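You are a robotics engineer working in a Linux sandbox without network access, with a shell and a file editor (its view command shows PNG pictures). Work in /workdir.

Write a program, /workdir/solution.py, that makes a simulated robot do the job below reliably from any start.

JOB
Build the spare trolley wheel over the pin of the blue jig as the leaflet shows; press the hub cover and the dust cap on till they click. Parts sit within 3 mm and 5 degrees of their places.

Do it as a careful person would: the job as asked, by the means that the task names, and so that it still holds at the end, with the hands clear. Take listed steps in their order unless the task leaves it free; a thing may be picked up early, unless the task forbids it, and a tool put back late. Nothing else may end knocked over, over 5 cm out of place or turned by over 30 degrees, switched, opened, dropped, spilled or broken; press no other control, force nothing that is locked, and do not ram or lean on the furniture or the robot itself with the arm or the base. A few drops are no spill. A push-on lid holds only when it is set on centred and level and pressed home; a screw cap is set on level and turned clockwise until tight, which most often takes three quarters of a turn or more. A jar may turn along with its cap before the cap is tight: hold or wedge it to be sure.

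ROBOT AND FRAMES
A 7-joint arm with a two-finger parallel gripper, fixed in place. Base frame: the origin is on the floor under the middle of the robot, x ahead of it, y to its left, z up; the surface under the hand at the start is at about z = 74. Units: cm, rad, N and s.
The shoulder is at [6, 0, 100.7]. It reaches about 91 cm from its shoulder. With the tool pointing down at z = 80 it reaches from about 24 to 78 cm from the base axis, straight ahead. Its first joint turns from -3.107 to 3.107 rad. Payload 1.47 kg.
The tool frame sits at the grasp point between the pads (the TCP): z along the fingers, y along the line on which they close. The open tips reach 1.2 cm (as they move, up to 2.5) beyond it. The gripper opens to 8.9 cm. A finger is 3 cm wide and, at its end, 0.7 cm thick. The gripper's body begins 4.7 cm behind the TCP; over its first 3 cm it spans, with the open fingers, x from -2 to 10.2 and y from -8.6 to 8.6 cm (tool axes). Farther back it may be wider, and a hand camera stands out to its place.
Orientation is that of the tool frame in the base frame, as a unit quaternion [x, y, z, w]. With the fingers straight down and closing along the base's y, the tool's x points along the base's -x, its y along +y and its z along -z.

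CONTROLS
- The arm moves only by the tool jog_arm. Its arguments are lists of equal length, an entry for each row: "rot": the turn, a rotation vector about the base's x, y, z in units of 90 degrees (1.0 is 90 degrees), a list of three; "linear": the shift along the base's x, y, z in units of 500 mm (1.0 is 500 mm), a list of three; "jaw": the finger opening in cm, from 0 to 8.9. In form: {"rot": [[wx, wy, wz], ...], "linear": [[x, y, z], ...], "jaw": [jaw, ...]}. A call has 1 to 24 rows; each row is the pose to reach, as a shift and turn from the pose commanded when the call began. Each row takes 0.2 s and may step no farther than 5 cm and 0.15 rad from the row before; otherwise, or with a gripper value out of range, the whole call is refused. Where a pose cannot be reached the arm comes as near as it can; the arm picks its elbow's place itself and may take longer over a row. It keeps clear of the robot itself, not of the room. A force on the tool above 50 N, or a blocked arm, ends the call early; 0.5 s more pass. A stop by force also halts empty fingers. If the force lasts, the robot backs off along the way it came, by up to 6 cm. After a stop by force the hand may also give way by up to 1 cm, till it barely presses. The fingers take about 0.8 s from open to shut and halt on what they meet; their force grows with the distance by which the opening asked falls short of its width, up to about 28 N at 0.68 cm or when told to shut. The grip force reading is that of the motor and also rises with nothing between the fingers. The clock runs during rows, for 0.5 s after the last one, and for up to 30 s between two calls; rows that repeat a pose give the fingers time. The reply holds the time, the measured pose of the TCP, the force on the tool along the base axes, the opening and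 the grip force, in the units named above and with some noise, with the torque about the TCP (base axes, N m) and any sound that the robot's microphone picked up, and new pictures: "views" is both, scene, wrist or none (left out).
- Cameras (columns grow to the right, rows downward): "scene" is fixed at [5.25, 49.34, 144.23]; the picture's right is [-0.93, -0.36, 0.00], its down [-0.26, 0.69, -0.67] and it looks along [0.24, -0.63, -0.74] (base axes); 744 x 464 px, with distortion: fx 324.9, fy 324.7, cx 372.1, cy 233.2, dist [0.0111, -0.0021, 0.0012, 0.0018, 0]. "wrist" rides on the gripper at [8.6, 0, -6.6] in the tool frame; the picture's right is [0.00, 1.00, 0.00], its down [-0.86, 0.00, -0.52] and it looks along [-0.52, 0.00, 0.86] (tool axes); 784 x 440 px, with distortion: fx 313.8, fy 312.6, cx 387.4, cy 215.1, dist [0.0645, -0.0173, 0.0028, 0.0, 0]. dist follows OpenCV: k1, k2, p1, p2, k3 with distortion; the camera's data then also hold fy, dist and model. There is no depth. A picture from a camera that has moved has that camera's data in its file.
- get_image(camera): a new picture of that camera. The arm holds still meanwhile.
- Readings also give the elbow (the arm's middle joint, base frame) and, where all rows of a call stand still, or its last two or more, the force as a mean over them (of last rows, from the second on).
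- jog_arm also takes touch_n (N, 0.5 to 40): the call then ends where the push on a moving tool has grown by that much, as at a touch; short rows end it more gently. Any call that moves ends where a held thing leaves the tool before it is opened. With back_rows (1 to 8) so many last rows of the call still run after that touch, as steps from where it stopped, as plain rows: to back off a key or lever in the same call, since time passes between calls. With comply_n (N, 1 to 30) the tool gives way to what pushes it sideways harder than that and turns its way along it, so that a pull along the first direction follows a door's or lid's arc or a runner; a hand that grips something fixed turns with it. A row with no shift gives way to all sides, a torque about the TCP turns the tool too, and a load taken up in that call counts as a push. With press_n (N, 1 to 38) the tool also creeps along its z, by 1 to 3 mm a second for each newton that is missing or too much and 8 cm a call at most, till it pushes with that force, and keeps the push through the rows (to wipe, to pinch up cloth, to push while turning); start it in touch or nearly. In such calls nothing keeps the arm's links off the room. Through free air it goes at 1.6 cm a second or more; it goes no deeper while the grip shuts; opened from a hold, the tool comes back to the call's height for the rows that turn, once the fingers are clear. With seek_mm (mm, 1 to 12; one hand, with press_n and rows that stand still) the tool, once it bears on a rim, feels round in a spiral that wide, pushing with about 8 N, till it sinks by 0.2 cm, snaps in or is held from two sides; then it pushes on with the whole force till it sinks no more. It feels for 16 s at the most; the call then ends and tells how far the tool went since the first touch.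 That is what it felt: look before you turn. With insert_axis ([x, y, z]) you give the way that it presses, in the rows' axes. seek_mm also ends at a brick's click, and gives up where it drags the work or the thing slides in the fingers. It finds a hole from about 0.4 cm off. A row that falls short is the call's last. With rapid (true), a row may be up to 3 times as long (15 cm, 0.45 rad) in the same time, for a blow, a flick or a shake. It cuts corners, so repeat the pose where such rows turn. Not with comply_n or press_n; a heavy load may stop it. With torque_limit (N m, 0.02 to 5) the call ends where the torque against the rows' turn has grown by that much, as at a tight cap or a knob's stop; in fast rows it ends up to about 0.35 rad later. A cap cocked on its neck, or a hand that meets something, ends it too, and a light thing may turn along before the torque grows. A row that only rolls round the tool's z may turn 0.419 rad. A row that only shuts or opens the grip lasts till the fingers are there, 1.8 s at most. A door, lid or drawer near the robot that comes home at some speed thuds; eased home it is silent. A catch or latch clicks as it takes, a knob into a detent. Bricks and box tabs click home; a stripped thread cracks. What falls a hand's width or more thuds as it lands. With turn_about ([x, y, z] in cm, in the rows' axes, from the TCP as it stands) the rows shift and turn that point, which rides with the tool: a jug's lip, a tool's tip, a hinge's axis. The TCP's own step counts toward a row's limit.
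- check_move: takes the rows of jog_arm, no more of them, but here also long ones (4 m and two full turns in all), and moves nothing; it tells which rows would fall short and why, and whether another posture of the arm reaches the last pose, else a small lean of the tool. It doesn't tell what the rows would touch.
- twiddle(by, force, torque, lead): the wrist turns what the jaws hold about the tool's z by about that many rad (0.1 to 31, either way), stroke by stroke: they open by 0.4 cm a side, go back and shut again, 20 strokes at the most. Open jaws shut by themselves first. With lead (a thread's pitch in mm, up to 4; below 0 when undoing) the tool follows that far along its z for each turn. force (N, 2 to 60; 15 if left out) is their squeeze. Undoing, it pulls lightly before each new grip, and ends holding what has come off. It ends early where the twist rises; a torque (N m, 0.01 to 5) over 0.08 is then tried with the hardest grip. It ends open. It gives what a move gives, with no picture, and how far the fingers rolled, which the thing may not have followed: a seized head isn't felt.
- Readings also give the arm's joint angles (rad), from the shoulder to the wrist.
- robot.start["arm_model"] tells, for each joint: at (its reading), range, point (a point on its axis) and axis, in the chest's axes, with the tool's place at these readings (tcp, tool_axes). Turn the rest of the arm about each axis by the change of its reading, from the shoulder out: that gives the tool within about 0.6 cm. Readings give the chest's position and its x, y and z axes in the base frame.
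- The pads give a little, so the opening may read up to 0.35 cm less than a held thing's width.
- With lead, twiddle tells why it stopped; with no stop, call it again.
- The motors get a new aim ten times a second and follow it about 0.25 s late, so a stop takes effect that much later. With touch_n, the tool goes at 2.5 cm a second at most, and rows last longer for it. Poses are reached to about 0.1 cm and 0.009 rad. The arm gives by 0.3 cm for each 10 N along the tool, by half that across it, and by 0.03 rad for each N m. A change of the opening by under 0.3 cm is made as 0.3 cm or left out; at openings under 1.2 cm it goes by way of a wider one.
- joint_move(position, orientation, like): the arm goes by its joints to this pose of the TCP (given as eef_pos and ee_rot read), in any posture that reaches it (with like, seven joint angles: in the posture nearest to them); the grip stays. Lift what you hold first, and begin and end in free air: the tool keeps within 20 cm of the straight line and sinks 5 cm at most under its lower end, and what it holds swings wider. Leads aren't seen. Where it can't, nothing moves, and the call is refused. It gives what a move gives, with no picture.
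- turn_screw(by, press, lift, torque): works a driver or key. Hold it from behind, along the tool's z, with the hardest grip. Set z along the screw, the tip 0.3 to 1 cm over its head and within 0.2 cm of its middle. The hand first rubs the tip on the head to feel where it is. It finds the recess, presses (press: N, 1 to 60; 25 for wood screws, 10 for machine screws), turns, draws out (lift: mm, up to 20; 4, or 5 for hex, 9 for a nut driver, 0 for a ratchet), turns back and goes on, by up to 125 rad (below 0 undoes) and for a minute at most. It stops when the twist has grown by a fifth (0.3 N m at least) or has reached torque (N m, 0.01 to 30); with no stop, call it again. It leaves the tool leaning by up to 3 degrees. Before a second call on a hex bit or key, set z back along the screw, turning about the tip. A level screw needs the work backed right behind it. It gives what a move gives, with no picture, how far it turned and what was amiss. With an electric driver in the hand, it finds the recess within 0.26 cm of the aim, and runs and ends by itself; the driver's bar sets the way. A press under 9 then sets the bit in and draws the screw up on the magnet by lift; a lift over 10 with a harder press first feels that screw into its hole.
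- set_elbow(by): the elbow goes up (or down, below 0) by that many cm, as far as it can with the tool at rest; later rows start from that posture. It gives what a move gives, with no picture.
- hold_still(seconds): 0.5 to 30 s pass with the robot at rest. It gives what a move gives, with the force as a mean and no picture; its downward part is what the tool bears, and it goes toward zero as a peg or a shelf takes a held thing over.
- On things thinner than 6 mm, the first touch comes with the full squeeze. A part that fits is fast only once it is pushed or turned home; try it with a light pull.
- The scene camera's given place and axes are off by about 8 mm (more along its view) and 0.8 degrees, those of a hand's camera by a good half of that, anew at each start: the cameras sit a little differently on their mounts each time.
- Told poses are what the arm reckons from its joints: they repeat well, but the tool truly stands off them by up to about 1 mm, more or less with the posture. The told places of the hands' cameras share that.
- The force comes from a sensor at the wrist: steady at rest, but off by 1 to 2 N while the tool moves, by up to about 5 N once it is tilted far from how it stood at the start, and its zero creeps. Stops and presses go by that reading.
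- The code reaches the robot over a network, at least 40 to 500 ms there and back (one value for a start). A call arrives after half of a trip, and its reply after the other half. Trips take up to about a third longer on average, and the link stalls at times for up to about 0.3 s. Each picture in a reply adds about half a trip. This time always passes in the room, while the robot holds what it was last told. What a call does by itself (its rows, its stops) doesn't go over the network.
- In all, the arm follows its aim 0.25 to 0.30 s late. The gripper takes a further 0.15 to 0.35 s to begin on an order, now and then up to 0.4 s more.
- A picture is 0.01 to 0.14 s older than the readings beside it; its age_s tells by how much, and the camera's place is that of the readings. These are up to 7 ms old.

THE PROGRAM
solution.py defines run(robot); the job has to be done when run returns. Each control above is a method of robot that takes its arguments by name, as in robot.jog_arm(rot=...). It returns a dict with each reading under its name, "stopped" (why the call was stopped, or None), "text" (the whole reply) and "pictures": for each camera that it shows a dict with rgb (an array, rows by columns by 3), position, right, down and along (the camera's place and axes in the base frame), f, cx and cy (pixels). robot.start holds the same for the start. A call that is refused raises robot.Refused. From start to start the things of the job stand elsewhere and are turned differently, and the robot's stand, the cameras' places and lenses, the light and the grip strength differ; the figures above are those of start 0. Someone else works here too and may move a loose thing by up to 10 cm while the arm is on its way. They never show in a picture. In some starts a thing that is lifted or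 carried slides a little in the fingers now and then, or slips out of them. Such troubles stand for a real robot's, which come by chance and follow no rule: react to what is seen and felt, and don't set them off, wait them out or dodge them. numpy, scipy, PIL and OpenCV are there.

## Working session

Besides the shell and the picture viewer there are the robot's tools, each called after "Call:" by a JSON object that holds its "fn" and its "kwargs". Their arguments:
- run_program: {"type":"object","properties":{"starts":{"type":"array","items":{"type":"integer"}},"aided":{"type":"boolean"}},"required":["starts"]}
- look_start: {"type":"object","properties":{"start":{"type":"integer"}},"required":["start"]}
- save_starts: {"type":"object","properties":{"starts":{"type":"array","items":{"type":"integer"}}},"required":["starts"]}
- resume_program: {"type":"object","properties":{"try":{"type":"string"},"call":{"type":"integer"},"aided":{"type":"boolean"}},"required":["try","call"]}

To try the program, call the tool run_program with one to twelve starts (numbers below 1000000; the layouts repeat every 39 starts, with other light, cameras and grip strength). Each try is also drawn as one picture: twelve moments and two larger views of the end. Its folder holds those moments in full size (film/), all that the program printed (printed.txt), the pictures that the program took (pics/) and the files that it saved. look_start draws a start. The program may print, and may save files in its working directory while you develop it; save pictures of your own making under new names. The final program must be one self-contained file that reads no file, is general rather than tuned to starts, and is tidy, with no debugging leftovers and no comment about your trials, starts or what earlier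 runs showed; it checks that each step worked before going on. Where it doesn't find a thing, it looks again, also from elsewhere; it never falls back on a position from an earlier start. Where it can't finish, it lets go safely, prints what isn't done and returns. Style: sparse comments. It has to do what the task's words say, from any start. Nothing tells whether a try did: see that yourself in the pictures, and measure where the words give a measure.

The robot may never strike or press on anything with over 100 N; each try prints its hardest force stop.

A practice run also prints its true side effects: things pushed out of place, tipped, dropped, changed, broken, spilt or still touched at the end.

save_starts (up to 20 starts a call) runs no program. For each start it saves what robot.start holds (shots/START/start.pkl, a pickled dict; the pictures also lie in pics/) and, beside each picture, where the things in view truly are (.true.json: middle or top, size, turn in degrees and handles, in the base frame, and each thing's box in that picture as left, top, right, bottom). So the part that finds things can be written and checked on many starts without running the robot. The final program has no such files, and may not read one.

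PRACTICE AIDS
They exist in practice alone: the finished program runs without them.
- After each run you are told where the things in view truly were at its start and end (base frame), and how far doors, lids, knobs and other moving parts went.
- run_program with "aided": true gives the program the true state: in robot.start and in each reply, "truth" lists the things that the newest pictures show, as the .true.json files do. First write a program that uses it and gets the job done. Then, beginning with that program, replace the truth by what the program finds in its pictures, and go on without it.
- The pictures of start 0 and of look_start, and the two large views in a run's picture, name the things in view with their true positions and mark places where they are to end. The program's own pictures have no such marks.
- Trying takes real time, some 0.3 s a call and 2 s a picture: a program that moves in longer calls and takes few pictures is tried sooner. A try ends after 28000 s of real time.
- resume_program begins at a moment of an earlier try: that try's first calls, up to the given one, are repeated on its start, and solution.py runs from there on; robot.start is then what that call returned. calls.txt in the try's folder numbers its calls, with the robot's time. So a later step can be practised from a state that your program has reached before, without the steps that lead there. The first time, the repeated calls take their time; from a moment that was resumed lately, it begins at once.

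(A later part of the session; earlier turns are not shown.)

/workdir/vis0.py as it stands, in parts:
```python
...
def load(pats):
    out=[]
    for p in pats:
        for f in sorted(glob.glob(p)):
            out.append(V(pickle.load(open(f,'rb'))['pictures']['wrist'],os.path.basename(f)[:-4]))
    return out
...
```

```bash
cd /workdir && cat src/a_vision.py
```

```text
"""Builds the spare trolley wheel over the pin of the blue jig. Units: cm, rad, N."""
from functools import cached_property

import cv2
import numpy as np
from scipy.optimize import least_squares
from scipy.signal import fftconvolve
from scipy.spatial.transform import Rotation

UP = np.array([0.0, 0.0, 1.0])

# Half sections (radius, height) of the round things; a trailing 0 marks a corner that shows no clear edge.
SECTION = {
    'jig': [(0, 0, 0), (3.59, 0), (3.59, 1.12), (3.5, 1.2, 0), (0.4, 1.2), (0.4, 6.25, 0), (0.175, 7.0), (0, 7.0, 0)],
    'sleeve': [(0.43, 0, 0), (0.6, 0), (0.6, 5.03), (0.56, 5.08, 0), (0.43, 5.06)],
    'bearing': [(0.63, 0.08, 0), (1.6, 0.05), (1.6, 0.92, 0), (1.53, 1), (1.3, 0.99), (0.9, 0.99), (0.71, 1), (0.63, 0.9, 0)],
    'spacer': [(0.64, 0, 0), (0.9, 0.02), (0.9, 2.52), (0.85, 2.57, 0), (0.64, 2.53)],
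    'dish': [(1.64, 0, 0), (2.2, 0, 0), (2.2, 0.42, 0), (4.95, 0.42), (4.95, 0.7), (4.5, 0.7), (4.5, 1.82), (4.31, 2),
             (4.09, 2), (4.09, 0.71), (2, 0.7), (2, 2.86), (1.85, 3.01), (0.97, 3.01), (0.97, 1.1), (1.64, 1, 0)],
    'tyre': [(4.68, 0, 0), (5.6, 0, 0), (6.06, 0.31), (6.26, 1.23), (6.05, 2.15), (5.6, 2.46), (4.7, 2.46),
             (4.555, 2.3), (4.555, 0.12)],
    'cover': [(4.1, 0, 0), (4.45, 0, 0), (4.45, 1.2, 0), (4.93, 1.2), (4.94, 1.47), (4.85, 1.58, 0), (2.2, 1.58),
              (2.2, 2.51), (2.09, 2.6), (1.76, 2.6), (1.64, 2.49), (1.64, 1.58), (0.97, 1.57), (0.97, 1.2), (4.1, 1.2, 0)],
    'cap': [(2.25, 0, 0), (2.53, 0.03), (2.535, 1.19), (2.43, 1.31, 0), (0.66, 1.32), (0.66, 1.1), (2.25, 1.1, 0)],
    'upturned dish': [(0.97, 0, 0), (2, 0, 0), (4.5, 1, 0), (4.95, 2.3), (4.95, 2.56), (1.88, 2.56), (1.88, 3), (1.64, 3),
                      (1.64, 2), (0.97, 2)],
    'upturned cover': [(0.97, 0, 0), (2.2, 0, 0), (4.94, 1.1, 0), (4.93, 1.4), (4.45, 1.4, 0), (4.45, 2.6), (4.1, 2.6),
                       (4.1, 1.4, 0), (0.97, 1.4)],
    'upturned cap': [(0.66, 0, 0), (2.53, 0, 0), (2.53, 1.3), (2.25, 1.32), (2.25, 0.2), (0.7, 0.2)],
}
UPTURNED = {kind: 'upturned ' + kind for kind in ('dish', 'cover', 'cap')}
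CELL = 0.02


def unit(v):
    return v / (np.linalg.norm(v, axis=-1, keepdims=True) + 1e-12)


def turn(vector):
    return Rotation.from_rotvec(vector).as_matrix()


def cross_axes(axis):
    a = unit(np.cross([0, 1, 0] if abs(axis[1]) < 0.8 else [1, 0, 0], axis))
    return a, np.cross(axis, a)


def angle_between(a, b):
    return float(np.arccos(np.clip(np.dot(a, b), -1, 1)))


def flat_distance(a, b):
    return float(np.linalg.norm((a - b)[:2]))


def tip_reach(opening):
    """How far the finger tips stand beyond the TCP; they move on an arc."""
    return np.sqrt(5.5 ** 2 - (opening / 2 - 0.9) ** 2) - 3.0


def solid_mask(section):
    mask = np.zeros((450, 350), np.uint8)
    corners = np.array([(p[0], p[1] + 0.5) for p in section]) / CELL
    cv2.fillPoly(mask, [np.round(corners * 16).astype(np.int32)], 1, shift=4)
    return cv2.erode(mask, np.ones((3, 3))) > 0


SOLID = {kind: solid_mask(section) for kind, section in SECTION.items()}
RADIUS = {kind: max(p[0] for p in section) for kind, section in SECTION.items()}
HEIGHT = {kind: max(p[1] for p in section) for kind, section in SECTION.items()}


class Body:
    """A round thing: the middle of its underside and its axis, with how well a picture bore it out."""

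    def __init__(self, kind, base, axis=UP, match=0.0):
        self.kind, self.base, self.axis, self.match = kind, np.array(base, float), unit(np.array(axis, float)), match

    @property
    def middle(self):
        return self.base + self.axis * HEIGHT[self.kind] / 2

    @property
    def tilt(self):
        return angle_between(self.axis, UP)

    @property
    def lying(self):
        return self.tilt > 1.1

    def moved(self, rotation, shift):
        return Body(self.kind, rotation @ self.base + shift, rotation @ self.axis, self.match)

    def turned(self, spin, pivot):
        return self.moved(turn(spin), pivot - turn(spin) @ pivot)

    def hides(self, points, eye):
        way = unit(eye - points)
        reach = np.hypot(RADIUS[self.kind], HEIGHT[self.kind] / 2)
        nearest = ((self.middle - points) * way).sum(1)
        close = np.linalg.norm(points + way * nearest[:, None] - self.middle, axis=1) < reach
        steps = np.maximum(nearest[close] - reach, 0.04)[:, None] + np.arange(0, 2 * reach, 0.07)
        q = (points[close] - self.base)[:, None] + way[close, None] * steps[..., None]
        z = q @ self.axis
        r = np.sqrt(np.maximum((q * q).sum(-1) - z * z, 0))
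        rows = np.clip(np.round((z + 0.5) / CELL), 0, 449).astype(int)
        columns = np.minimum(np.round(r / CELL), 349).astype(int)
        hidden = np.zeros(len(points), bool)
        hidden[close] = SOLID[self.kind][rows, columns].any(1)
        return hidden

    def outline(self, eye):
        """Points and tangents of the rims and of the side outlines as seen from eye."""
        a, b = cross_axes(self.axis)
        section = SECTION[self.kind]
        points, tangents = [], []
        for corner in section:
            if len(corner) == 2:
                t = np.linspace(0, 2 * np.pi, int(16 + 14 * corner[0]), endpoint=False)[:, None]
                points.append(self.base + self.axis * corner[1] + corner[0] * (np.cos(t) * a + np.sin(t) * b))
                tangents.append(np.cos(t) * b - np.sin(t) * a)
        sideways = eye - self.base - self.axis * ((eye - self.base) @ self.axis)
        for low, high in zip(section, section[1:]):
            if high[1] - low[1] > 0.8 and abs(high[0] - low[0]) < 0.02 and np.linalg.norm(sideways) > 1.5 * low[0] + 1:
                c = low[0] / np.linalg.norm(sideways)
                z = np.arange(low[1] + 0.2, high[1] - 0.1, 0.2)[:, None]
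                for side in (-1, 1):
                    out = c * unit(sideways) + side * np.sqrt(1 - c * c) * np.cross(self.axis, unit(sideways))
                    points.append(self.base + self.axis * z + low[0] * out)
                    tangents.append(np.tile(self.axis, (len(z), 1)))
        return np.vstack(points), np.vstack(tangents)


class View:
    """A picture of the hand camera, with the camera's corrected pose and the tool's pose."""

    def __init__(self, picture, mount, correction, opening):
        self.lens = {key: picture[key] for key in ('f', 'fy', 'cx', 'cy', 'dist')}
        u, _, vt = np.linalg.svd(np.array([picture['right'], picture['down'], picture['along']]).T)
        self.told_axes, self.told_eye = u @ vt, np.array(picture['position'], float)
        self.tool_axes = self.told_axes @ mount[0].T
        self.tool = self.told_eye - self.tool_axes @ mount[1]
        self.opening = opening
        self.rgb = cv2.GaussianBlur(picture['rgb'].astype(np.float32), (0, 0), 0.6)
        self.tone = np.sqrt(self.rgb + 4) * 16
        self.grey = np.zeros(3, np.float32)
        colours = self.colour(self.rgb[::6, ::6]).reshape(-1, 3)
        self.grey = np.median(colours[(abs(colours[:, :2]) < 0.17).all(1) & (colours[:, 2] > np.log(55))], 0)
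        self.correct(correction)

    def colour(self, rgb):
        red, green, blue = np.moveaxis(np.log(rgb + 5), -1, 0)
        return np.stack([red - green, blue - green, green], -1) - self.grey

    def correct(self, correction):
        self.eye = self.told_eye + self.told_axes @ correction[:3]
        self.axes = self.told_axes @ turn(correction[3:6])

    def project(self, points):
        q = (points - self.eye) @ self.axes
        depth = np.maximum(q[..., 2], 1e-3)
        x, y = q[..., 0] / depth, q[..., 1] / depth
        r2 = np.minimum(x * x + y * y, 3)
        k1, k2, p1, p2, k3 = self.lens['dist']
        gain = 1 + r2 * (k1 + r2 * (k2 + r2 * k3))
        u = x * gain + 2 * p1 * x * y + p2 * (r2 + 2 * x * x)
        v = y * gain + 2 * p2 * x * y + p1 * (r2 + 2 * y * y)
        return np.stack([self.lens['f'] * u + self.lens['cx'], self.lens['fy'] * v + self.lens['cy']], -1)

    @staticmethod
    def sample(image, pixels):
        flat = np.clip(pixels.reshape(-1, 2), -9, 9999).astype(np.float32)
        grid = np.resize(flat, (-(-len(flat) // 1000), 1000, 2))
        values = cv2.remap(image, grid, None, cv2.INTER_LINEAR, borderMode=cv2.BORDER_REPLICATE)
        return values.reshape((-1,) + image.shape[2:])[:len(flat)].reshape(pixels.shape[:-1] + image.shape[2:])

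    def shows(self, points, margin=0.06):
        """Which points lie in the picture and not behind a finger."""
        pixels = self.project(points)
        seen = (pixels > 4).all(-1) & (pixels < np.array(self.rgb.shape[1::-1]) - 5).all(-1)
        eye = (self.eye - self.tool) @ self.tool_axes
        ray = (points - self.eye) @ self.tool_axes + 1e-9
        half, tip = self.opening / 2, tip_reach(self.opening)
        for side in (-1, 1):
            for depth, thick, start in ((1.55, 0.7, 0), (1.55, 1.25, 1.9), (1.7, 2.9, 4.3), (1.7, 4.5, 5.6)):
                low = np.array([-depth, min(side * half, side * (half + thick)), -9]) - margin
                high = np.array([depth, max(side * half, side * (half + thick)), tip - start]) + margin
                a, b = (low - eye) / ray, (high - eye) / ray
                enter, leave = np.minimum(a, b).max(-1), np.maximum(a, b).min(-1)
                seen &= ~((enter < leave) & (enter < 1) & (leave > 0))
        return seen

    def outline(self, body, others=()):
        points, tangents = body.outline(self.eye)
        keep = self.shows(points)
        for solid in (body, *others):
            keep[keep] = ~solid.hides(points[keep], self.eye)
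        points, tangents = points[keep], tangents[keep]
        along = unit(self.project(points + 0.01 * tangents) - self.project(points))
        return points, np.stack([along[:, 1], -along[:, 0]], -1)

    def edges(self, pixels, normals, span):
        """Offset along each normal to the likeliest edge within span pixels, and its contrast."""
        steps = np.arange(-np.ceil(span) - 1, np.ceil(span) + 1.01, 0.25)
        line = pixels[:, None] + normals[:, None] * steps[:, None]
        along = np.stack([-normals[:, 1], normals[:, 0]], -1)[:, None]
        tone = sum(self.sample(self.tone, line + k * along) for k in (-1.2, 0, 1.2)) / 3
        slope, steps = np.linalg.norm(tone[:, 4:] - tone[:, :-4], axis=-1), steps[3:-3]
        inner = slope[:, 1:-1]
        peaks = inner * (inner > slope[:, :-2]) * (inner >= slope[:, 2:])
        k = (peaks * np.exp(-0.5 * (steps / span) ** 2)).argmax(1)
        n = np.arange(len(k))
        before, top, after = slope[n, k], slope[n, k + 1], slope[n, k + 2]
        return steps[k] + 0.25 * np.clip(0.5 * (before - after) / (before - 2 * top + after - 1e-9), -0.5, 0.5), peaks[n, k]

    @cached_property
    def slopes(self):
        tone = cv2.GaussianBlur(self.tone, (0, 0), 1.0)
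        return cv2.Sobel(tone, -1, 1, 0) / 8, cv2.Sobel(tone, -1, 0, 1) / 8


def edge_weight(contrast):
    return np.clip((contrast - 2) / 10, 0, 1)


def refine(views, guess, spread, lean=1e-4, others=(), spans=(3, 2, 1.3, 1, 1)):
    """Fits a body's outline to the edges. spread (matrix or per axis) and lean say how far it may be from guess."""
    spread = np.diag(spread) if np.ndim(spread) == 1 else spread
    spin = np.reshape(lean, (-1, 1)) * np.array(cross_axes(guess.axis))
    body, state = guess, np.zeros(5)
    for span in spans:
        rows, misses, weights = [], [], []
        for view in views:
            points, normals = view.outline(body, others)
            if len(points) < 8:
                continue
            pixels = view.project(points)
            offset, contrast = view.edges(pixels, normals, span)
            # The last move swells the outline: blur makes small things look larger or smaller, not nearer.
            swell = 0.015 * unit(np.cross(body.axis, np.cross(points - body.base, body.axis)))
            moves = [*spread, *(np.cross(w, points - body.middle) for w in spin), swell]
            rows.append(np.stack([((view.project(points + 1e-3 * m) - pixels) * normals).sum(1) * 1e3 for m in moves], 1))
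            misses.append(offset)
            weights.append(edge_weight(contrast))
        if not rows:
            return Body(guess.kind, guess.base, guess.axis)
        rows, misses, weights = np.vstack(rows), np.concatenate(misses), np.concatenate(weights)
        step = np.zeros(6)
        for scale in (0.6, 0.4, 0.3, 0.3):
            w = 2 * weights / (1 + ((misses - rows @ step) / (scale * span)) ** 2) ** 2
            step = np.linalg.solve(rows.T @ (rows * w[:, None]) + np.eye(6), rows.T @ (w * misses) - np.r_[state, 0])
        state = state + step[:5]
        axis = turn(state[3:] @ spin) @ guess.axis
        match = float(np.mean(weights * np.exp(-0.5 * ((misses - rows @ step) / 0.45) ** 2)))
        body = Body(guess.kind, guess.middle + state[:3] @ spread - axis * HEIGHT[guess.kind] / 2, axis, match)
    return body


def search(view, guess, shifts, others=(), count=3):
    """The few shifts of guess that lay its outline best on the picture's edges."""
    points, normals = view.outline(guess, others)
    if len(points) < 8:
        return [Body(guess.kind, guess.base, guess.axis)]
    thin = slice(None, None, max(1, len(points) // 110))
    points, normals = points[thin], normals[thin]
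    pixels = view.project(points[None] + shifts[:, None])
    du, dv = (view.sample(slope, pixels) for slope in view.slopes)
    across = np.linalg.norm(du * normals[:, :1] + dv * normals[:, 1:], axis=-1)
    along = np.linalg.norm(dv * normals[:, :1] - du * normals[:, 1:], axis=-1)
    score = np.sqrt(np.clip(across - along, 0, 15)).mean(1)
    found = []
    for _ in range(count):
        best = shifts[score.argmax()]
        found.append(Body(guess.kind, guess.base + best, guess.axis, score.max()))
        score[np.linalg.norm(shifts - best, axis=1) < 0.25] = -1
    return found


def shift_grid(first, second, step):
    counts = [2 * int(np.linalg.norm(v) / step) + 1 for v in (first, second)]
    i, j = np.meshgrid(*[np.linspace(-1, 1, n) * (n > 1) for n in counts])
    return i.reshape(-1, 1) * first + j.reshape(-1, 1) * second


def best_of(bodies):
    return max(bodies, key=lambda body: body.match)


def locate(view, guess, within, others=(), rise=0.05, lean=1e-4):
    """Finds a body that is at about the height of guess and within that many cm of it."""
    step = max(np.linalg.norm(guess.base - view.eye) / view.lens['f'] * 1.3, within / 25)
    starts = search(view, guess, shift_grid(np.array([within, 0, 0]), np.array([0, within, 0]), step), others)
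    lean = (0.15, 1e-4) if guess.lying else lean
    return best_of(refine([view], start, (0.3, 0.3, rise), lean, others, (2, 1.3, 1, 1)) for start in starts)


def locate_askew(view, guess, others):
    """Finds a body that has come to rest with one side on something else."""
    radius, starts = RADIUS[guess.kind], []
    shifts = shift_grid(np.array([0.8, 0, 0]), np.array([0, 0.8, 0]), 0.08)
    for angle in np.arange(12) * np.pi / 6:
        way = np.array([np.cos(angle), np.sin(angle), 0])
        for lift in (0.5, 1.0, 1.6):
            tipped = guess.turned(np.cross(way, UP) * lift / 2 / radius, guess.base - radius * way)
            starts += search(view, tipped, shifts, others, 1)
    starts.sort(key=lambda body: -body.match)
    return best_of(refine([view], start, (0.3, 0.3, 0.15), 0.05, others) for start in starts[:4])


def locate_fallen(views, guess, others):
    """Finds a lying tube from two views; either end, or both, may rest on something."""
    ends, starts = [guess.base, 2 * guess.middle - guess.base], []
    rays = [(views[0].eye - end) / (views[0].eye - end)[2] for end in ends]
    for lifts in ((0, 0), (0, 1.4), (1.4, 0), (1.2, 1.2)):
        first, second = (end + lift * ray for end, lift, ray in zip(ends, lifts, rays))
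        axis = unit(second - first)
        body = Body(guess.kind, (first + second - axis * HEIGHT[guess.kind]) / 2, axis)
        starts += search(views[1], body, shift_grid(np.array([0.4, 0, 0]), np.array([0, 0.4, 0]), 0.06), others, 2)
    return best_of(refine(views, start, (0.3, 0.3, 0.1), 0.1, others, (4, 3, 2, 1.3, 1, 1)) for start in starts)


def locate_held(view, guess):
    """Finds a gripped body, which may have slid between the pads and tipped about their closing line."""
    across = view.tool_axes[:, 1]
    ahead = np.cross(UP, across)
    spread = np.array([0.05 * ahead, 0.05 * across, 0.15 * UP])
    fit = lambda start: refine([view], start, spread, 0.04, (), (2, 1.3, 1, 1))
    tipped = [guess.turned(across * angle, view.tool + 2 * view.tool_axes[:, 2]) for angle in np.arange(-0.6, 0.61, 0.06)]
    best = fit(guess)
    for sideways, margin in ((0.07, 0.05), (0.7, 0.08)):
        shifts = shift_grid(ahead * sideways, UP * 1.0, 0.06) - UP * 0.5
        starts = sorted((search(view, body, shifts, count=1)[0] for body in tipped), key=lambda body: -body.match)
        slid = fit(best_of(fit(start) for start in starts[:4]))
        if slid.match > best.match + margin:
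            best = slid
    return best
```

```bash
cd /workdir && cat src/b_find.py src/y_dev.py build.sh nudge.py x6.py x9.py; ls runs | tail -30; ls shots | head -60
```

```text
TABLE = 74.0
PLATE = TABLE + 1.2
GRID = 0.14
# Mean and spread of log(R/G), log(B/G) and log(G), taken against the table.
COLOURS = {'table': ((0, 0.01, -0.1), (0.07, 0.08, 0.4)), 'blue': ((-0.35, 0.42, -0.5), (0.2, 0.2, 0.5)),
           'wood': ((0.29, -0.32, -0.35), (0.1, 0.15, 0.5)), 'hole': ((0.1, -0.2, -2.0), (0.3, 0.5, 0.7)),
           'white': ((0.03, -0.03, 0.3), (0.07, 0.08, 0.45)), 'grey': ((0, 0.03, -0.65), (0.1, 0.1, 0.45)),
           'steel': ((0.01, 0.02, 0), (0.1, 0.1, 0.5)), 'red': ((0.9, -0.05, -0.8), (0.35, 0.2, 0.6)),
           'yellow': ((0.25, -1, 0.1), (0.15, 0.4, 0.45)), 'brass': ((0.17, -0.8, 0), (0.12, 0.35, 0.7))}
# What shows from above: rims (radius, height) and coloured rings (radius, height, colour).
RIMS = {'jig': [(3.59, 1.12)], 'sleeve': [(0.45, 5.05)], 'bearing': [(1.55, 1), (1.3, 1), (0.9, 1), (0.66, 1)],
        'spacer': [(0.9, 2.55), (0.64, 2.55)], 'dish': [(4.5, 1.9), (4.09, 2), (1.95, 3), (0.97, 3)],
        'tyre': [(6.25, 1.3), (4.56, 2.3)], 'cover': [(4.94, 1.5), (2.2, 2.5), (1.64, 2.5)], 'cap': [(2.53, 1.2), (0.66, 1.3)],
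        'upturned dish': [(4.95, 2.5), (1.64, 3)], 'upturned cover': [(4.94, 1.3), (4.1, 2.6)], 'upturned cap': [(2.53, 1.3)],
        'stray sleeve': [(0.45, 5.05)]}
RINGS = {'jig': [(1.6, 1.2, 'blue'), (3, 1.2, 'blue')],
         'sleeve': [(1.9, 0, 'wood'), (0.15, 5.05, 'hole'), (4.3, -1.2, 'table')],
         'bearing': [(1.1, 1, 'grey'), (1.45, 1, 'steel'), (0.78, 1, 'steel'), (2.6, 0, 'table')],
         'spacer': [(0.77, 2.57, 'white'), (2.4, 0, 'table')],
         'dish': [(3.2, 1.4, 'red'), (1.45, 3, 'red')],
         'tyre': [(5.3, 2.4, 'grey'), (2.5, 0, 'table')],
         'cover': [(3, 1.58, 'grey'), (4.2, 1.58, 'grey')],
         'cap': [(1.6, 1.3, 'yellow'), (3.8, 0, 'table')],
         'upturned dish': [(3.5, 2.5, 'red')],
         'upturned cover': [(3, 1.4, 'grey')],
         'upturned cap': [(1.6, 0.7, 'yellow'), (3.8, 0, 'table')],
         'stray sleeve': [(0.52, 5.05, 'brass'), (0.15, 5.05, 'hole'), (1.2, 5.05, 'table')]}
TUBES = {'sleeve': 'brass', 'spacer': 'white'}


def ring_kernel(radius, stretch):
    """A ring, drawn out into an oval by plus and minus stretch (x + iy), and its edges' doubled directions."""
    n = int(radius + abs(stretch) + 3)
    z = np.arange(-n, n + 1)[:, None] + 1j * np.arange(-n, n + 1)
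    if stretch:
        z = z - stretch * np.clip((z / stretch).real, -1, 1)
    ring = np.exp(-0.5 * ((abs(z) - radius) / 0.8) ** 2)
    return (ring / ring.sum()).astype(np.float32), np.exp(-2j * np.angle(z)).astype(np.complex64)


def likeness(colour, name):
    mean, spread = np.float32(COLOURS[name])
    return np.exp(-0.5 * (((colour - mean) / spread) ** 2).sum(-1))


class TopView:
    """A view laid flat on the table, in which round things are sought by their rims and colours."""

    def __init__(self, view):
        self.eye = view.eye
        coarse = np.dstack(np.meshgrid(np.arange(10, 105.), np.arange(-85, 85.), [TABLE], indexing='ij'))
        inside = coarse[view.shows(coarse) & (np.linalg.norm(coarse - view.eye, axis=-1) < 1.7 * (view.eye[2] - TABLE))]
        self.corner = inside.min(0)[:2] - 1
        counts = ((inside.max(0)[:2] + 1 - self.corner) / GRID / 4).astype(int) * 4
        points = np.dstack(np.meshgrid(*[c + GRID * np.arange(n) for c, n in zip(self.corner, counts)], [TABLE], indexing='ij'))
        pixels = view.project(points)
        self.points = points[..., :2]
        self.valid = view.shows(points[2::4, 2::4], 0.15).repeat(4, 0).repeat(4, 1).astype(np.float32)
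        tone = view.sample(view.tone, pixels)
        slope = ((cv2.Sobel(tone, -1, 0, 1) + 1j * cv2.Sobel(tone, -1, 1, 0)) ** 2).sum(-1) / 64
        self.grain = self.valid * slope / (abs(slope) + 1e-6) * edge_weight(np.sqrt(abs(slope)))
        self.colour = view.colour(view.sample(view.rgb, pixels))

    def ring_mean(self, plane, radius, height, stretch=0):
        zoom = (self.eye[2] - TABLE) / (self.eye[2] - height)
        ring, phase = ring_kernel(radius * zoom / GRID, stretch * zoom / GRID)
        total = fftconvolve(plane, ring * phase if np.iscomplexobj(plane) else ring, 'same').real
        mean = np.maximum(total, 0) / np.maximum(cv2.filter2D(self.valid, -1, ring), 0.7)
        foot = (self.eye[1::-1] - self.corner[::-1]) / GRID
        return cv2.warpAffine(mean.astype(np.float32), np.c_[zoom * np.eye(2), foot * (1 - zoom)], plane.shape[::-1],
                              flags=cv2.WARP_INVERSE_MAP | cv2.INTER_LINEAR)

    def room(self, part):
        """For each point, the distance to anything but bare table and that part."""
        busy = (abs(self.grain) > 0.35) | (likeness(self.colour, 'table') < 0.03)
        busy = cv2.blur(busy.astype(np.float32), (5, 5)) > 0.4
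        rays = part.outline(self.eye)[0] - self.eye
        shadow = (self.eye + rays * (TABLE - self.eye[2]) / rays[:, 2:])[:, :2]
        own = cv2.fillConvexPoly(np.zeros(busy.shape, np.uint8), cv2.convexHull(np.int32((shadow - self.corner)[:, ::-1] / GRID)), 1)
        bare = (~busy | (cv2.dilate(own, np.ones((13, 13))) > 0)) & (self.valid > 0)
        return cv2.distanceTransform(np.pad(np.uint8(bare), 1), cv2.DIST_L2, 5)[1:-1, 1:-1] * GRID

    def peaks(self, score, count):
        for _ in range(count):
            best = np.unravel_index(score.argmax(), score.shape)
            yield best, float(score[best])
            score = score * (np.linalg.norm(self.points - self.points[best], axis=-1) > 2.6)

    def spots(self, kind):
        """The likeliest places of an upright thing, with their scores as match."""
        level = PLATE if kind == 'sleeve' else TABLE
        rings = [self.ring_mean(self.valid * likeness(self.colour, name), r, level + h) for r, h, name in RINGS[kind]]
        score = np.prod(rings, 0) ** (1 / len(rings)) * np.mean([self.ring_mean(self.grain, r, level + h) for r, h in RIMS[kind]], 0)
        if kind == 'spacer':
            # The inner ring of a bearing looks much the same.
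            score *= 1 - self.ring_mean(self.grain, 1.42, level + 2.5) ** 2
            for bearing in self.spots('bearing'):
                score *= (bearing.match < 0.45) | (np.linalg.norm(self.points - bearing.base[:2], axis=-1) > 2.2)
        return [Body(kind, [*self.points[best], level], match=match) for best, match in self.peaks(score, 3)]

    def lying_spots(self, kind, jig):
        """The same for a tube that has fallen on its side."""
        radius, half = RADIUS[kind], HEIGHT[kind] / 2
        own, table, blue, wood = (self.valid * likeness(self.colour, name) for name in (TUBES[kind], 'table', 'blue', 'wood'))
        ground = np.max([table, wood, blue * (np.linalg.norm(self.points - jig.base[:2], axis=-1) < 8)], 0)
        ways, scores = np.exp(1j * np.pi * np.arange(16) / 16), []
        for way in ways:
            mean = lambda plane, r: self.ring_mean(plane, r, TABLE + radius, way * (half - 0.8 * radius))
            scores.append(mean(self.grain, radius) * np.sqrt(mean(own, 0.4 * radius) * mean(ground, radius + 0.6)))
        found = []
        for best, match in self.peaks(np.max(scores, 0), 3):
            way = ways[np.argmax([score[best] for score in scores])]
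            axis = np.array([way.real, way.imag, 0])
            found.append(Body(kind, np.r_[self.points[best], TABLE + radius] - half * axis, axis, match - 0.22))
        return found


def has_colour(view, body):
    radius, height, name = RINGS[body.kind][0]
    a, b = cross_axes(body.axis)
    t = np.linspace(0, 2 * np.pi, 24)[:, None]
    ring = body.base + height * body.axis + radius * (np.cos(t) * a + np.sin(t) * b)
    return likeness(view.colour(view.sample(view.rgb, view.project(ring))), name).mean() > 0.03


def locate_dropped(views, kind, near):
    """Finds a flat part that fell near that point and may lean on something or lie on top of it."""
    radius, starts = RADIUS[kind], []
    shifts = shift_grid(np.array([8.0, 0, 0]), np.array([0, 8.0, 0]), 0.18)
    for tilt in np.arange(0, 1.1, 0.18):
        count = int(1 + 22 * np.sin(tilt))
        for angle in np.arange(count) * 2 * np.pi / count:
            axis = turn(UP * angle) @ [np.sin(tilt), 0, np.cos(tilt)]
            for lift in (0, 2.5) if tilt < 0.6 else (0,):
                starts += search(views[0], Body(kind, near + UP * (lift + radius * np.sin(tilt)), axis), shifts, count=2)
    starts.sort(key=lambda body: -body.match * (0.1 + has_colour(views[0], body)))
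    along = lambda body: np.arange(-2, 2, 0.1)[:, None] * unit(views[0].eye - body.middle)
    found = [refine(views, search(views[1], body, along(body), count=1)[0], (0.3, 0.3, 0.3), 0.1) for body in starts[:40]]
    found = [body for body in sorted(found, key=lambda body: -body.match) if has_colour(views[0], body)]
    return best_of([Body(kind, near)] + [refine(views, body, (0.3, 0.3, 0.3), 0.1) for body in found[:5]])


def either_way(part, find):
    """The part as it was found, or upturned if that fits about as well: an upturned part shows more edges."""
    other = find(UPTURNED[part.kind]) if part.kind in UPTURNED else part
    return other if other.match > 0.83 * part.match else part


def calibrate(views, jig):
    """The hand camera's shift and turn on its mount, and the jig, from several views of the jig."""
    marks = []
    for view in views:
        start = locate(view, jig, 2.0, rise=0.5)
        body = refine([view], start, (0.3, 0.3, 0.5), 0.02)
        if body.match > 0.35:
            points, normals = view.outline(body)
            pixels = view.project(points)
            offset, contrast = view.edges(pixels, normals, 1.3)
            model = (points - body.base) @ turn(np.cross(UP, body.axis))
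            marks.append((view, model, pixels + offset[:, None] * normals, normals, edge_weight(contrast)))

    def misses(state):
        found = [state[:3] / 0.5, state[3:6] / 0.01]
        for view, model, pixels, normals, weight in marks:
            view.correct(state[:6])
            found.append(weight * ((view.project(model + [*state[6:], TABLE]) - pixels) * normals).sum(1))
        return np.concatenate(found)

    state = least_squares(misses, [*np.zeros(6), *jig.base[:2]], loss='soft_l1', x_scale='jac').x
    for view in views:
        view.correct(state[:6])
    return state[:6], Body('jig', [*state[6:], TABLE], match=len(marks) / len(views))


import pickle  #DEV
np.set_printoptions(precision=2, suppress=True, linewidth=200)  #DEV
LOG = open('log.txt', 'w')  #DEV
SHOTS = [0]  #DEV
def log(*a, **k): print(*a, **k, file=LOG, flush=True)  #DEV
def extra(r): return [l for l in r['text'].split('\n') if not l.startswith(('chest', 'elbow', 'joints allow', 'joint angles', 'ee_rot', 'time', 'eef', 'wrist', 'width', 'grip', 'mean', 'stops so'))]  #DEV
def keep(reply, arm):  #DEV
    d = dict(reply); d['state'] = {k: v for k, v in arm.reply.items() if k != 'pictures'}; d['cal'] = arm.correction; d['mount'] = arm.mount  #DEV
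    pickle.dump(d, open('v%03d.pkl' % SHOTS[0], 'wb')); log('  picture', SHOTS[0]); SHOTS[0] += 1; arm.truth = reply.get('truth')  #DEV
def show(b): return f'{b.kind} {b.base} ax {np.degrees(b.axis[:2]).round(1)} m {b.match:.2f}'  #DEV
def truth(arm, kind, near=None):  #DEV
    kind = kind.split()[-1]  #DEV
    t = [(t['centre'], t['tilt'], t['yaw']) for t in arm.truth or [] if t['name'].endswith(kind) or t['name'].startswith(kind)]  #DEV
    return ('TRUE', *(sorted(t, key=lambda t: np.linalg.norm(t[0] - near.middle))[:1] if near else t)) if t else ''  #DEV
CALLS = [0]  #DEV
class Counted:  #DEV
    def __init__(s, r): s.r = r; s.start = r.start; s.Refused = r.Refused  #DEV
    def __getattr__(s, n):  #DEV
        def f(**k): CALLS[0] += 1; return getattr(s.r, n)(**k)  #DEV
        return f  #DEV
def checkpoint(job):  #DEV
    a = job.arm; P = lambda L: [(b.kind, b.base, b.axis, b.match) for b in L]  #DEV
    pickle.dump(dict(arm={k: v for k, v in a.__dict__.items() if k != 'robot'}, stack=P(job.stack), loose=P(job.loose)), open('state%03d.pkl' % CALLS[0], 'wb'))  #DEV
def revive(robot, path):  #DEV
    d = pickle.load(open(path, 'rb')); arm = Arm.__new__(Arm); arm.__dict__.update(d['arm']); arm.robot = Counted(robot); CALLS[0] = int(path[-7:-4])  #DEV
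    job = Job.__new__(Job); job.arm = arm; job.stack = [Body(*b) for b in d['stack']]; job.loose = [Body(*b) for b in d['loose']]; job.tops, job.undone, job.held, job.fall, job.spin, job.tries = [], [], None, None, 0.0, 0; return job  #DEV
#!/bin/bash
# usage: build.sh [final | extra.py]
cd /workdir
if [ "$1" = final ]; then cat src/[a-x]_*.py | grep -v '#DEV$' > solution.py
else cat src/[a-y]_*.py $1 > solution.py; fi
python -m py_compile solution.py
import sys,glob,pickle,numpy as np
PARTS=('sleeve','bearing','spacer','dish','tyre','cover','dust cap')
for d in sorted(sum((glob.glob(f'runs/{r}_*') for r in sys.argv[1:]),[])):
    first={}; worst={}
    for f in sorted(glob.glob(d+'/v*.pkl')):
        for t in pickle.load(open(f,'rb')).get('truth') or []:
            n=t['name']
            if any(p in n for p in PARTS) or not any(k in n for k in ('leaflet','carton','peg block')): continue
            c=np.array(t['centre']); first.setdefault(n,c); m=np.linalg.norm(c-first[n])
            if m>worst.get(n,(0.15,))[0]: worst[n]=(round(m,1),worst.get(n,(0,f[-7:-4]))[1])
    s=int(d.split('start')[1]); print(d[5:],s%39,{k:(float(v[0]),v[1]) for k,v in worst.items()},[first[k][:2].tolist() for k in ('wheel leaflet','box leaflet') if k in first])

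_sight = Job.sight
DROPPED = set()
def sight(self):
    arm, kind = self.arm, self.held.kind
    key = len(self.stack)
    if kind not in TUBES and key not in DROPPED:
        DROPPED.add(key)
        rng = np.random.default_rng(int(abs(arm.correction[0]) * 1e6) + key)
        back = self.outward * (min(RADIUS[kind], 4) + 1)
        place, axes = self.pose_for(np.r_[self.pin[:2], PIN_TIP + 2] - back)
        way = unit((place - arm.place) * [1, 1, 0])
        self.travel(place - way * rng.uniform(0, 5), axes, place[2])
        if not self.holds(): return False
        log('DROP', kind, self.carried().base - self.pin)
        arm.grip(arm.width + 1.0)
        arm.rest()
        arm.grip(0)
        return False
    return _sight(self)
Job.sight = sight

def run(robot):
    job = revive(robot, STATE)
    job.tries = 1
    job.survey(list(dict(STEPS)), ((0.25, 57), (-0.25, 57)))
    for job.tries in (1, 2, 3):
        log('STEP', KIND, job.tries)
        part = job.seek(KIND)
        print(job.tries, show(part), truth(job.arm, KIND, part))
        if part.kind == KIND: break
        job.turn_over(part)
030_start205
030_start206
030_start207
031_start206
032_start206
033_start205
034_start222
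034_start223
034_start224
034_start225
034_start226
034_start227
034_start228
034_start229
034_start230
034_start231
034_start232
034_start233
035_start227
035_start229
035_start234
035_start235
035_start236
035_start237
035_start238
035_start239
035_start240
035_start241
035_start242
035_start243
0
1
10
11
12
13
14
15
16
17
18
19
2
20
21
22
23
24
25
26
27
28
29
3
30
31
32
33
34
35
36
37
38
4
5
6
7
8
9
```

```bash
cd /workdir && ls shots/16 shots/16/* && python - <<'E'
import json,glob,numpy as np
for s in range(39):
    T={}
    for f in glob.glob(f'shots/{s}/**/*.true.json',recursive=True):
        d=json.load(open(f))
        L=d if isinstance(d,list) else d.get('things',d)
        for t in L: T.setdefault((t['name'],tuple(np.round(t['centre']))),t)
    if s==16:
        for t in T.values(): print(t)
E
cat devlib.py | head -60; ls runs | grep -E 'start(211|133|94|55|172)'
```

```text
shots/16/start.pkl

shots/16:
pics
start.pkl

shots/16/pics:
000_scene.json
000_scene.png
000_scene.true.json
000_wrist.json
000_wrist.png
000_wrist.true.json
{'name': 'axle sleeve', 'centre': [68.6, 10.9, 77.7], 'size': [1.2, 1.2, 5.1], 'yaw': -104.0, 'tilt': 0, 'foot_top_z': [75.2, 80.3]}
{'name': 'ball bearing', 'centre': [59.2, 2.0, 74.5], 'size': [3.2, 3.2, 1.0], 'yaw': -139.0, 'tilt': 0, 'foot_top_z': [74.0, 75.0], 'box': [452, 244, 476, 265]}
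{'name': 'spacer tube', 'centre': [52.7, 13.6, 75.3], 'size': [1.8, 1.8, 2.6], 'yaw': 18.0, 'tilt': 0, 'foot_top_z': [74.0, 76.6], 'box': [550, 209, 574, 230]}
{'name': 'hub dish', 'centre': [67.9, 35.9, 75.5], 'size': [9.9, 9.9, 3.0], 'yaw': -179.0, 'tilt': 0, 'foot_top_z': [74.0, 77.0], 'box': [644, 276, 725, 330]}
{'name': 'wheel tyre', 'centre': [53.8, 38.4, 75.2], 'size': [12.5, 12.5, 2.5], 'yaw': -78.0, 'tilt': 0, 'foot_top_z': [74.0, 76.5], 'box': [698, 182, 799, 269]}
{'name': 'ball bearing', 'centre': [68.7, 23.5, 74.5], 'size': [3.2, 3.2, 1.0], 'yaw': -58.0, 'tilt': 0, 'foot_top_z': [74.0, 75.0], 'box': [583, 294, 609, 313]}
{'name': 'hub cover', 'centre': [40.2, 15.6, 75.3], 'size': [9.9, 9.9, 2.6], 'yaw': -117.0, 'tilt': 0, 'foot_top_z': [74.0, 76.6], 'box': [564, 72, 669, 166]}
{'name': 'dust cap', 'centre': [77.1, -0.2, 74.6], 'size': [5.1, 5.1, 1.3], 'yaw': 108.0, 'tilt': 0, 'foot_top_z': [74.0, 75.3], 'box': [424, 324, 455, 350]}
{'name': 'cable carton', 'centre': [44.5, -5.8, 74.8], 'size': [4.2, 8.8, 1.7], 'yaw': -93.0, 'tilt': 0, 'foot_top_z': [74.0, 75.7], 'box': [395, 120, 438, 196]}
{'name': 'flat brown box left side', 'centre': [37.8, -13.8, 74.1], 'moves': 'turns', 'axis': [1.0, 0.0, 0.0], 'pivot': [37.8, -16.4, 74.1], 'now': 0.0, 'shut_open': [90.0, 0.0], 'box': [314, 31, 369, 156]}
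{'name': 'ink carton', 'centre': [31.0, -5.6, 74.9], 'size': [4.8, 7.0, 1.8], 'yaw': -86.0, 'tilt': 0, 'foot_top_z': [74.0, 75.8], 'box': [397, -9, 451, 70]}
{'name': 'flat brown box left back ear', 'centre': [47.0, -13.9, 74.1], 'handles': [[49.1, -14.9, 74.1]], 'moves': 'turns', 'axis': [0.0, -1.0, 0.0], 'pivot': [44.2, -13.8, 74.1], 'now': 0.0, 'shut_open': [90.0, 0.0], 'box': [331, 155, 368, 197]}
{'name': 'flat brown box left front ear', 'centre': [28.6, -13.8, 74.1], 'handles': [[26.3, -14.9, 74.1]], 'moves': 'turns', 'axis': [0.0, 1.0, 0.0], 'pivot': [31.5, -13.8, 74.1], 'now': -0.0, 'shut_open': [90.0, 0.0], 'box': [313, -9, 363, 33]}
{'name': 'flat brown box', 'centre': [37.8, -26.0, 74.1], 'size': [19.3, 13.3, 0.3], 'yaw': -90.0, 'tilt': 0, 'foot_top_z': [74.0, 74.3], 'box': [110, 24, 329, 158]}
{'name': 'flat brown box left lid wing', 'centre': [56.0, -14.9, 74.1], 'handles': [[57.1, -13.4, 74.1]], 'moves': 'turns', 'axis': [1.0, 0.0, 0.0], 'pivot': [55.7, -16.8, 74.1], 'now': 0.0, 'shut_open': [90.0, 0.0], 'box': [329, 198, 363, 264]}
{'name': 'flat brown box back wall', 'centre': [47.0, -26.0, 74.1], 'moves': 'turns', 'axis': [0.0, -1.0, 0.0], 'pivot': [44.5, -26.0, 74.1], 'now': -0.0, 'shut_open': [90.0, 0.0], 'box': [165, 157, 332, 194]}
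import numpy as np, pickle, os
from scipy.spatial.transform import Rotation as R
DOWN = R.from_quat([1, 0, 0, 0])   # camera on the far side
def orient(yaw, lean): return R.from_euler('z', yaw) * R.from_euler('y', -lean) * DOWN
class A:
    def __init__(s, robot):
        s.r = robot; s.last = robot.start; s.sync(); s.jaw = s.last['width']
    def sync(s):
        s.p = np.array(s.last['eef_pos'], float); s.q = R.from_quat(s.last['ee_rot'])
    def say(s, tag=''):
        print(tag, ' | '.join(l for l in s.last['text'].split('\n') if not l.startswith(('chest','elbow','joints allow'))))
    def go(s, p, q=None, jaw=None, step=4, **kw):
        p = np.array(p, float); q = s.q if q is None else q
        if jaw is not None: s.jaw = jaw
        while True:
            d = p - s.p; w = (q * s.q.inv()).as_rotvec()
            n = max(1, int(np.ceil(max(np.linalg.norm(d) / step, np.linalg.norm(w) / .13))))
            m = min(n, 22)
            f = np.arange(1, m + 1) / n
            s.last = s.r.jog_arm(rot=(f[:, None] * w / (np.pi / 2)).tolist(), linear=(f[:, None] * d / 50).tolist(), jaw=[s.jaw] * m, **kw)
            s.p = s.p + d * f[-1]; s.q = R.from_rotvec(w * f[-1]) * s.q
            if s.last['stopped'] or 'out of reach' in s.last['text']: s.sync(); break
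            if m == n: break
        s.say()
    def home(s, p, q):
        az = np.arctan2(p[1], p[0] - 6)
        s.last = s.r.joint_move(position=list(p), orientation=q.as_quat().tolist(), like=[az, 0, 0, 1.8, 0, 1.3, 0]); s.say('home')
        s.p = np.array(p, float); s.q = q
    def look(s, name):
        r = s.r.get_image(camera='wrist'); r = dict(r); r['state'] = {k: v for k, v in s.last.items() if k != 'pictures'}
        pickle.dump(r, open(name + '.pkl', 'wb')); return r
    def cam_to(s, target, dist, yaw, lean, aim=(-0.52, 0, 0.86)):
        q = orient(yaw, lean)
        c = np.array(target) - q.apply(aim) * dist
        s.go(c - q.apply([8.6, 0, -6.6]), q)
def tip(w): return 1.2+np.sqrt(5.5**2-(3.5465-(8.9-w)/2)**2)-4.204
def brief(s, tag=''):
    L=s.last; skip=('chest','elbow','joints allow','joint angles','ee_rot','time')
    print(tag, ' | '.join(l for l in L['text'].split('\n') if not l.startswith(skip)))
A.say=brief
def jaw(s,w,n=1):
    s.jaw=w; s.last=s.r.jog_arm(rot=[[0,0,0]]*n,linear=[[0,0,0]]*n,jaw=[w]*n); s.say('jaw')
A.grip=jaw
def truth(r,names): print('   TRUTH',[(t['name'],t['centre'],t['tilt'],t['foot_top_z']) for t in r['truth'] if t['name'] in names])
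def brief(s, tag=''):
    L=s.last; x=[l for l in L['text'].split('\n') if not l.startswith(('chest','elbow','joints allow','joint angles','ee_rot','time','eef','wrist','width','grip','mean'))]
    print(tag,L['eef_pos'],'F',L['wrist_force'],'T',L['wrist_torque'],'w',L['width'],*x)
A.say=brief
018_start94
020_start133
028_start211
```

Call:
{"fn": "look_start", "kwargs": {"start": 16}}

```text
time: 0.0
eef_pos: [39.96, -9.12, 103.72]
ee_rot: [0.0, 1.0, 0.0, 0.0]
wrist_force: [0.0, 0.0, 0.0]
wrist_torque: [0.0, 0.0, 0.0]
width: 8.88
grip_force: 0.0
joint angles: [-0.602, -0.454, 0.278, 2.257, 0.124, 1.325, 2.759]
elbow: [-0.01, 5.9, 129.31]
chest position: [0.0, 0.01, 100.71]
chest axes: [[1.0, 0.0, 0.0], [0.0, 1.0, 0.0], [0.0, 0.0, 1.0]]
pictures: runs/036_start16/pics/000_scene.png, runs/036_start16/pics/000_wrist.png
```

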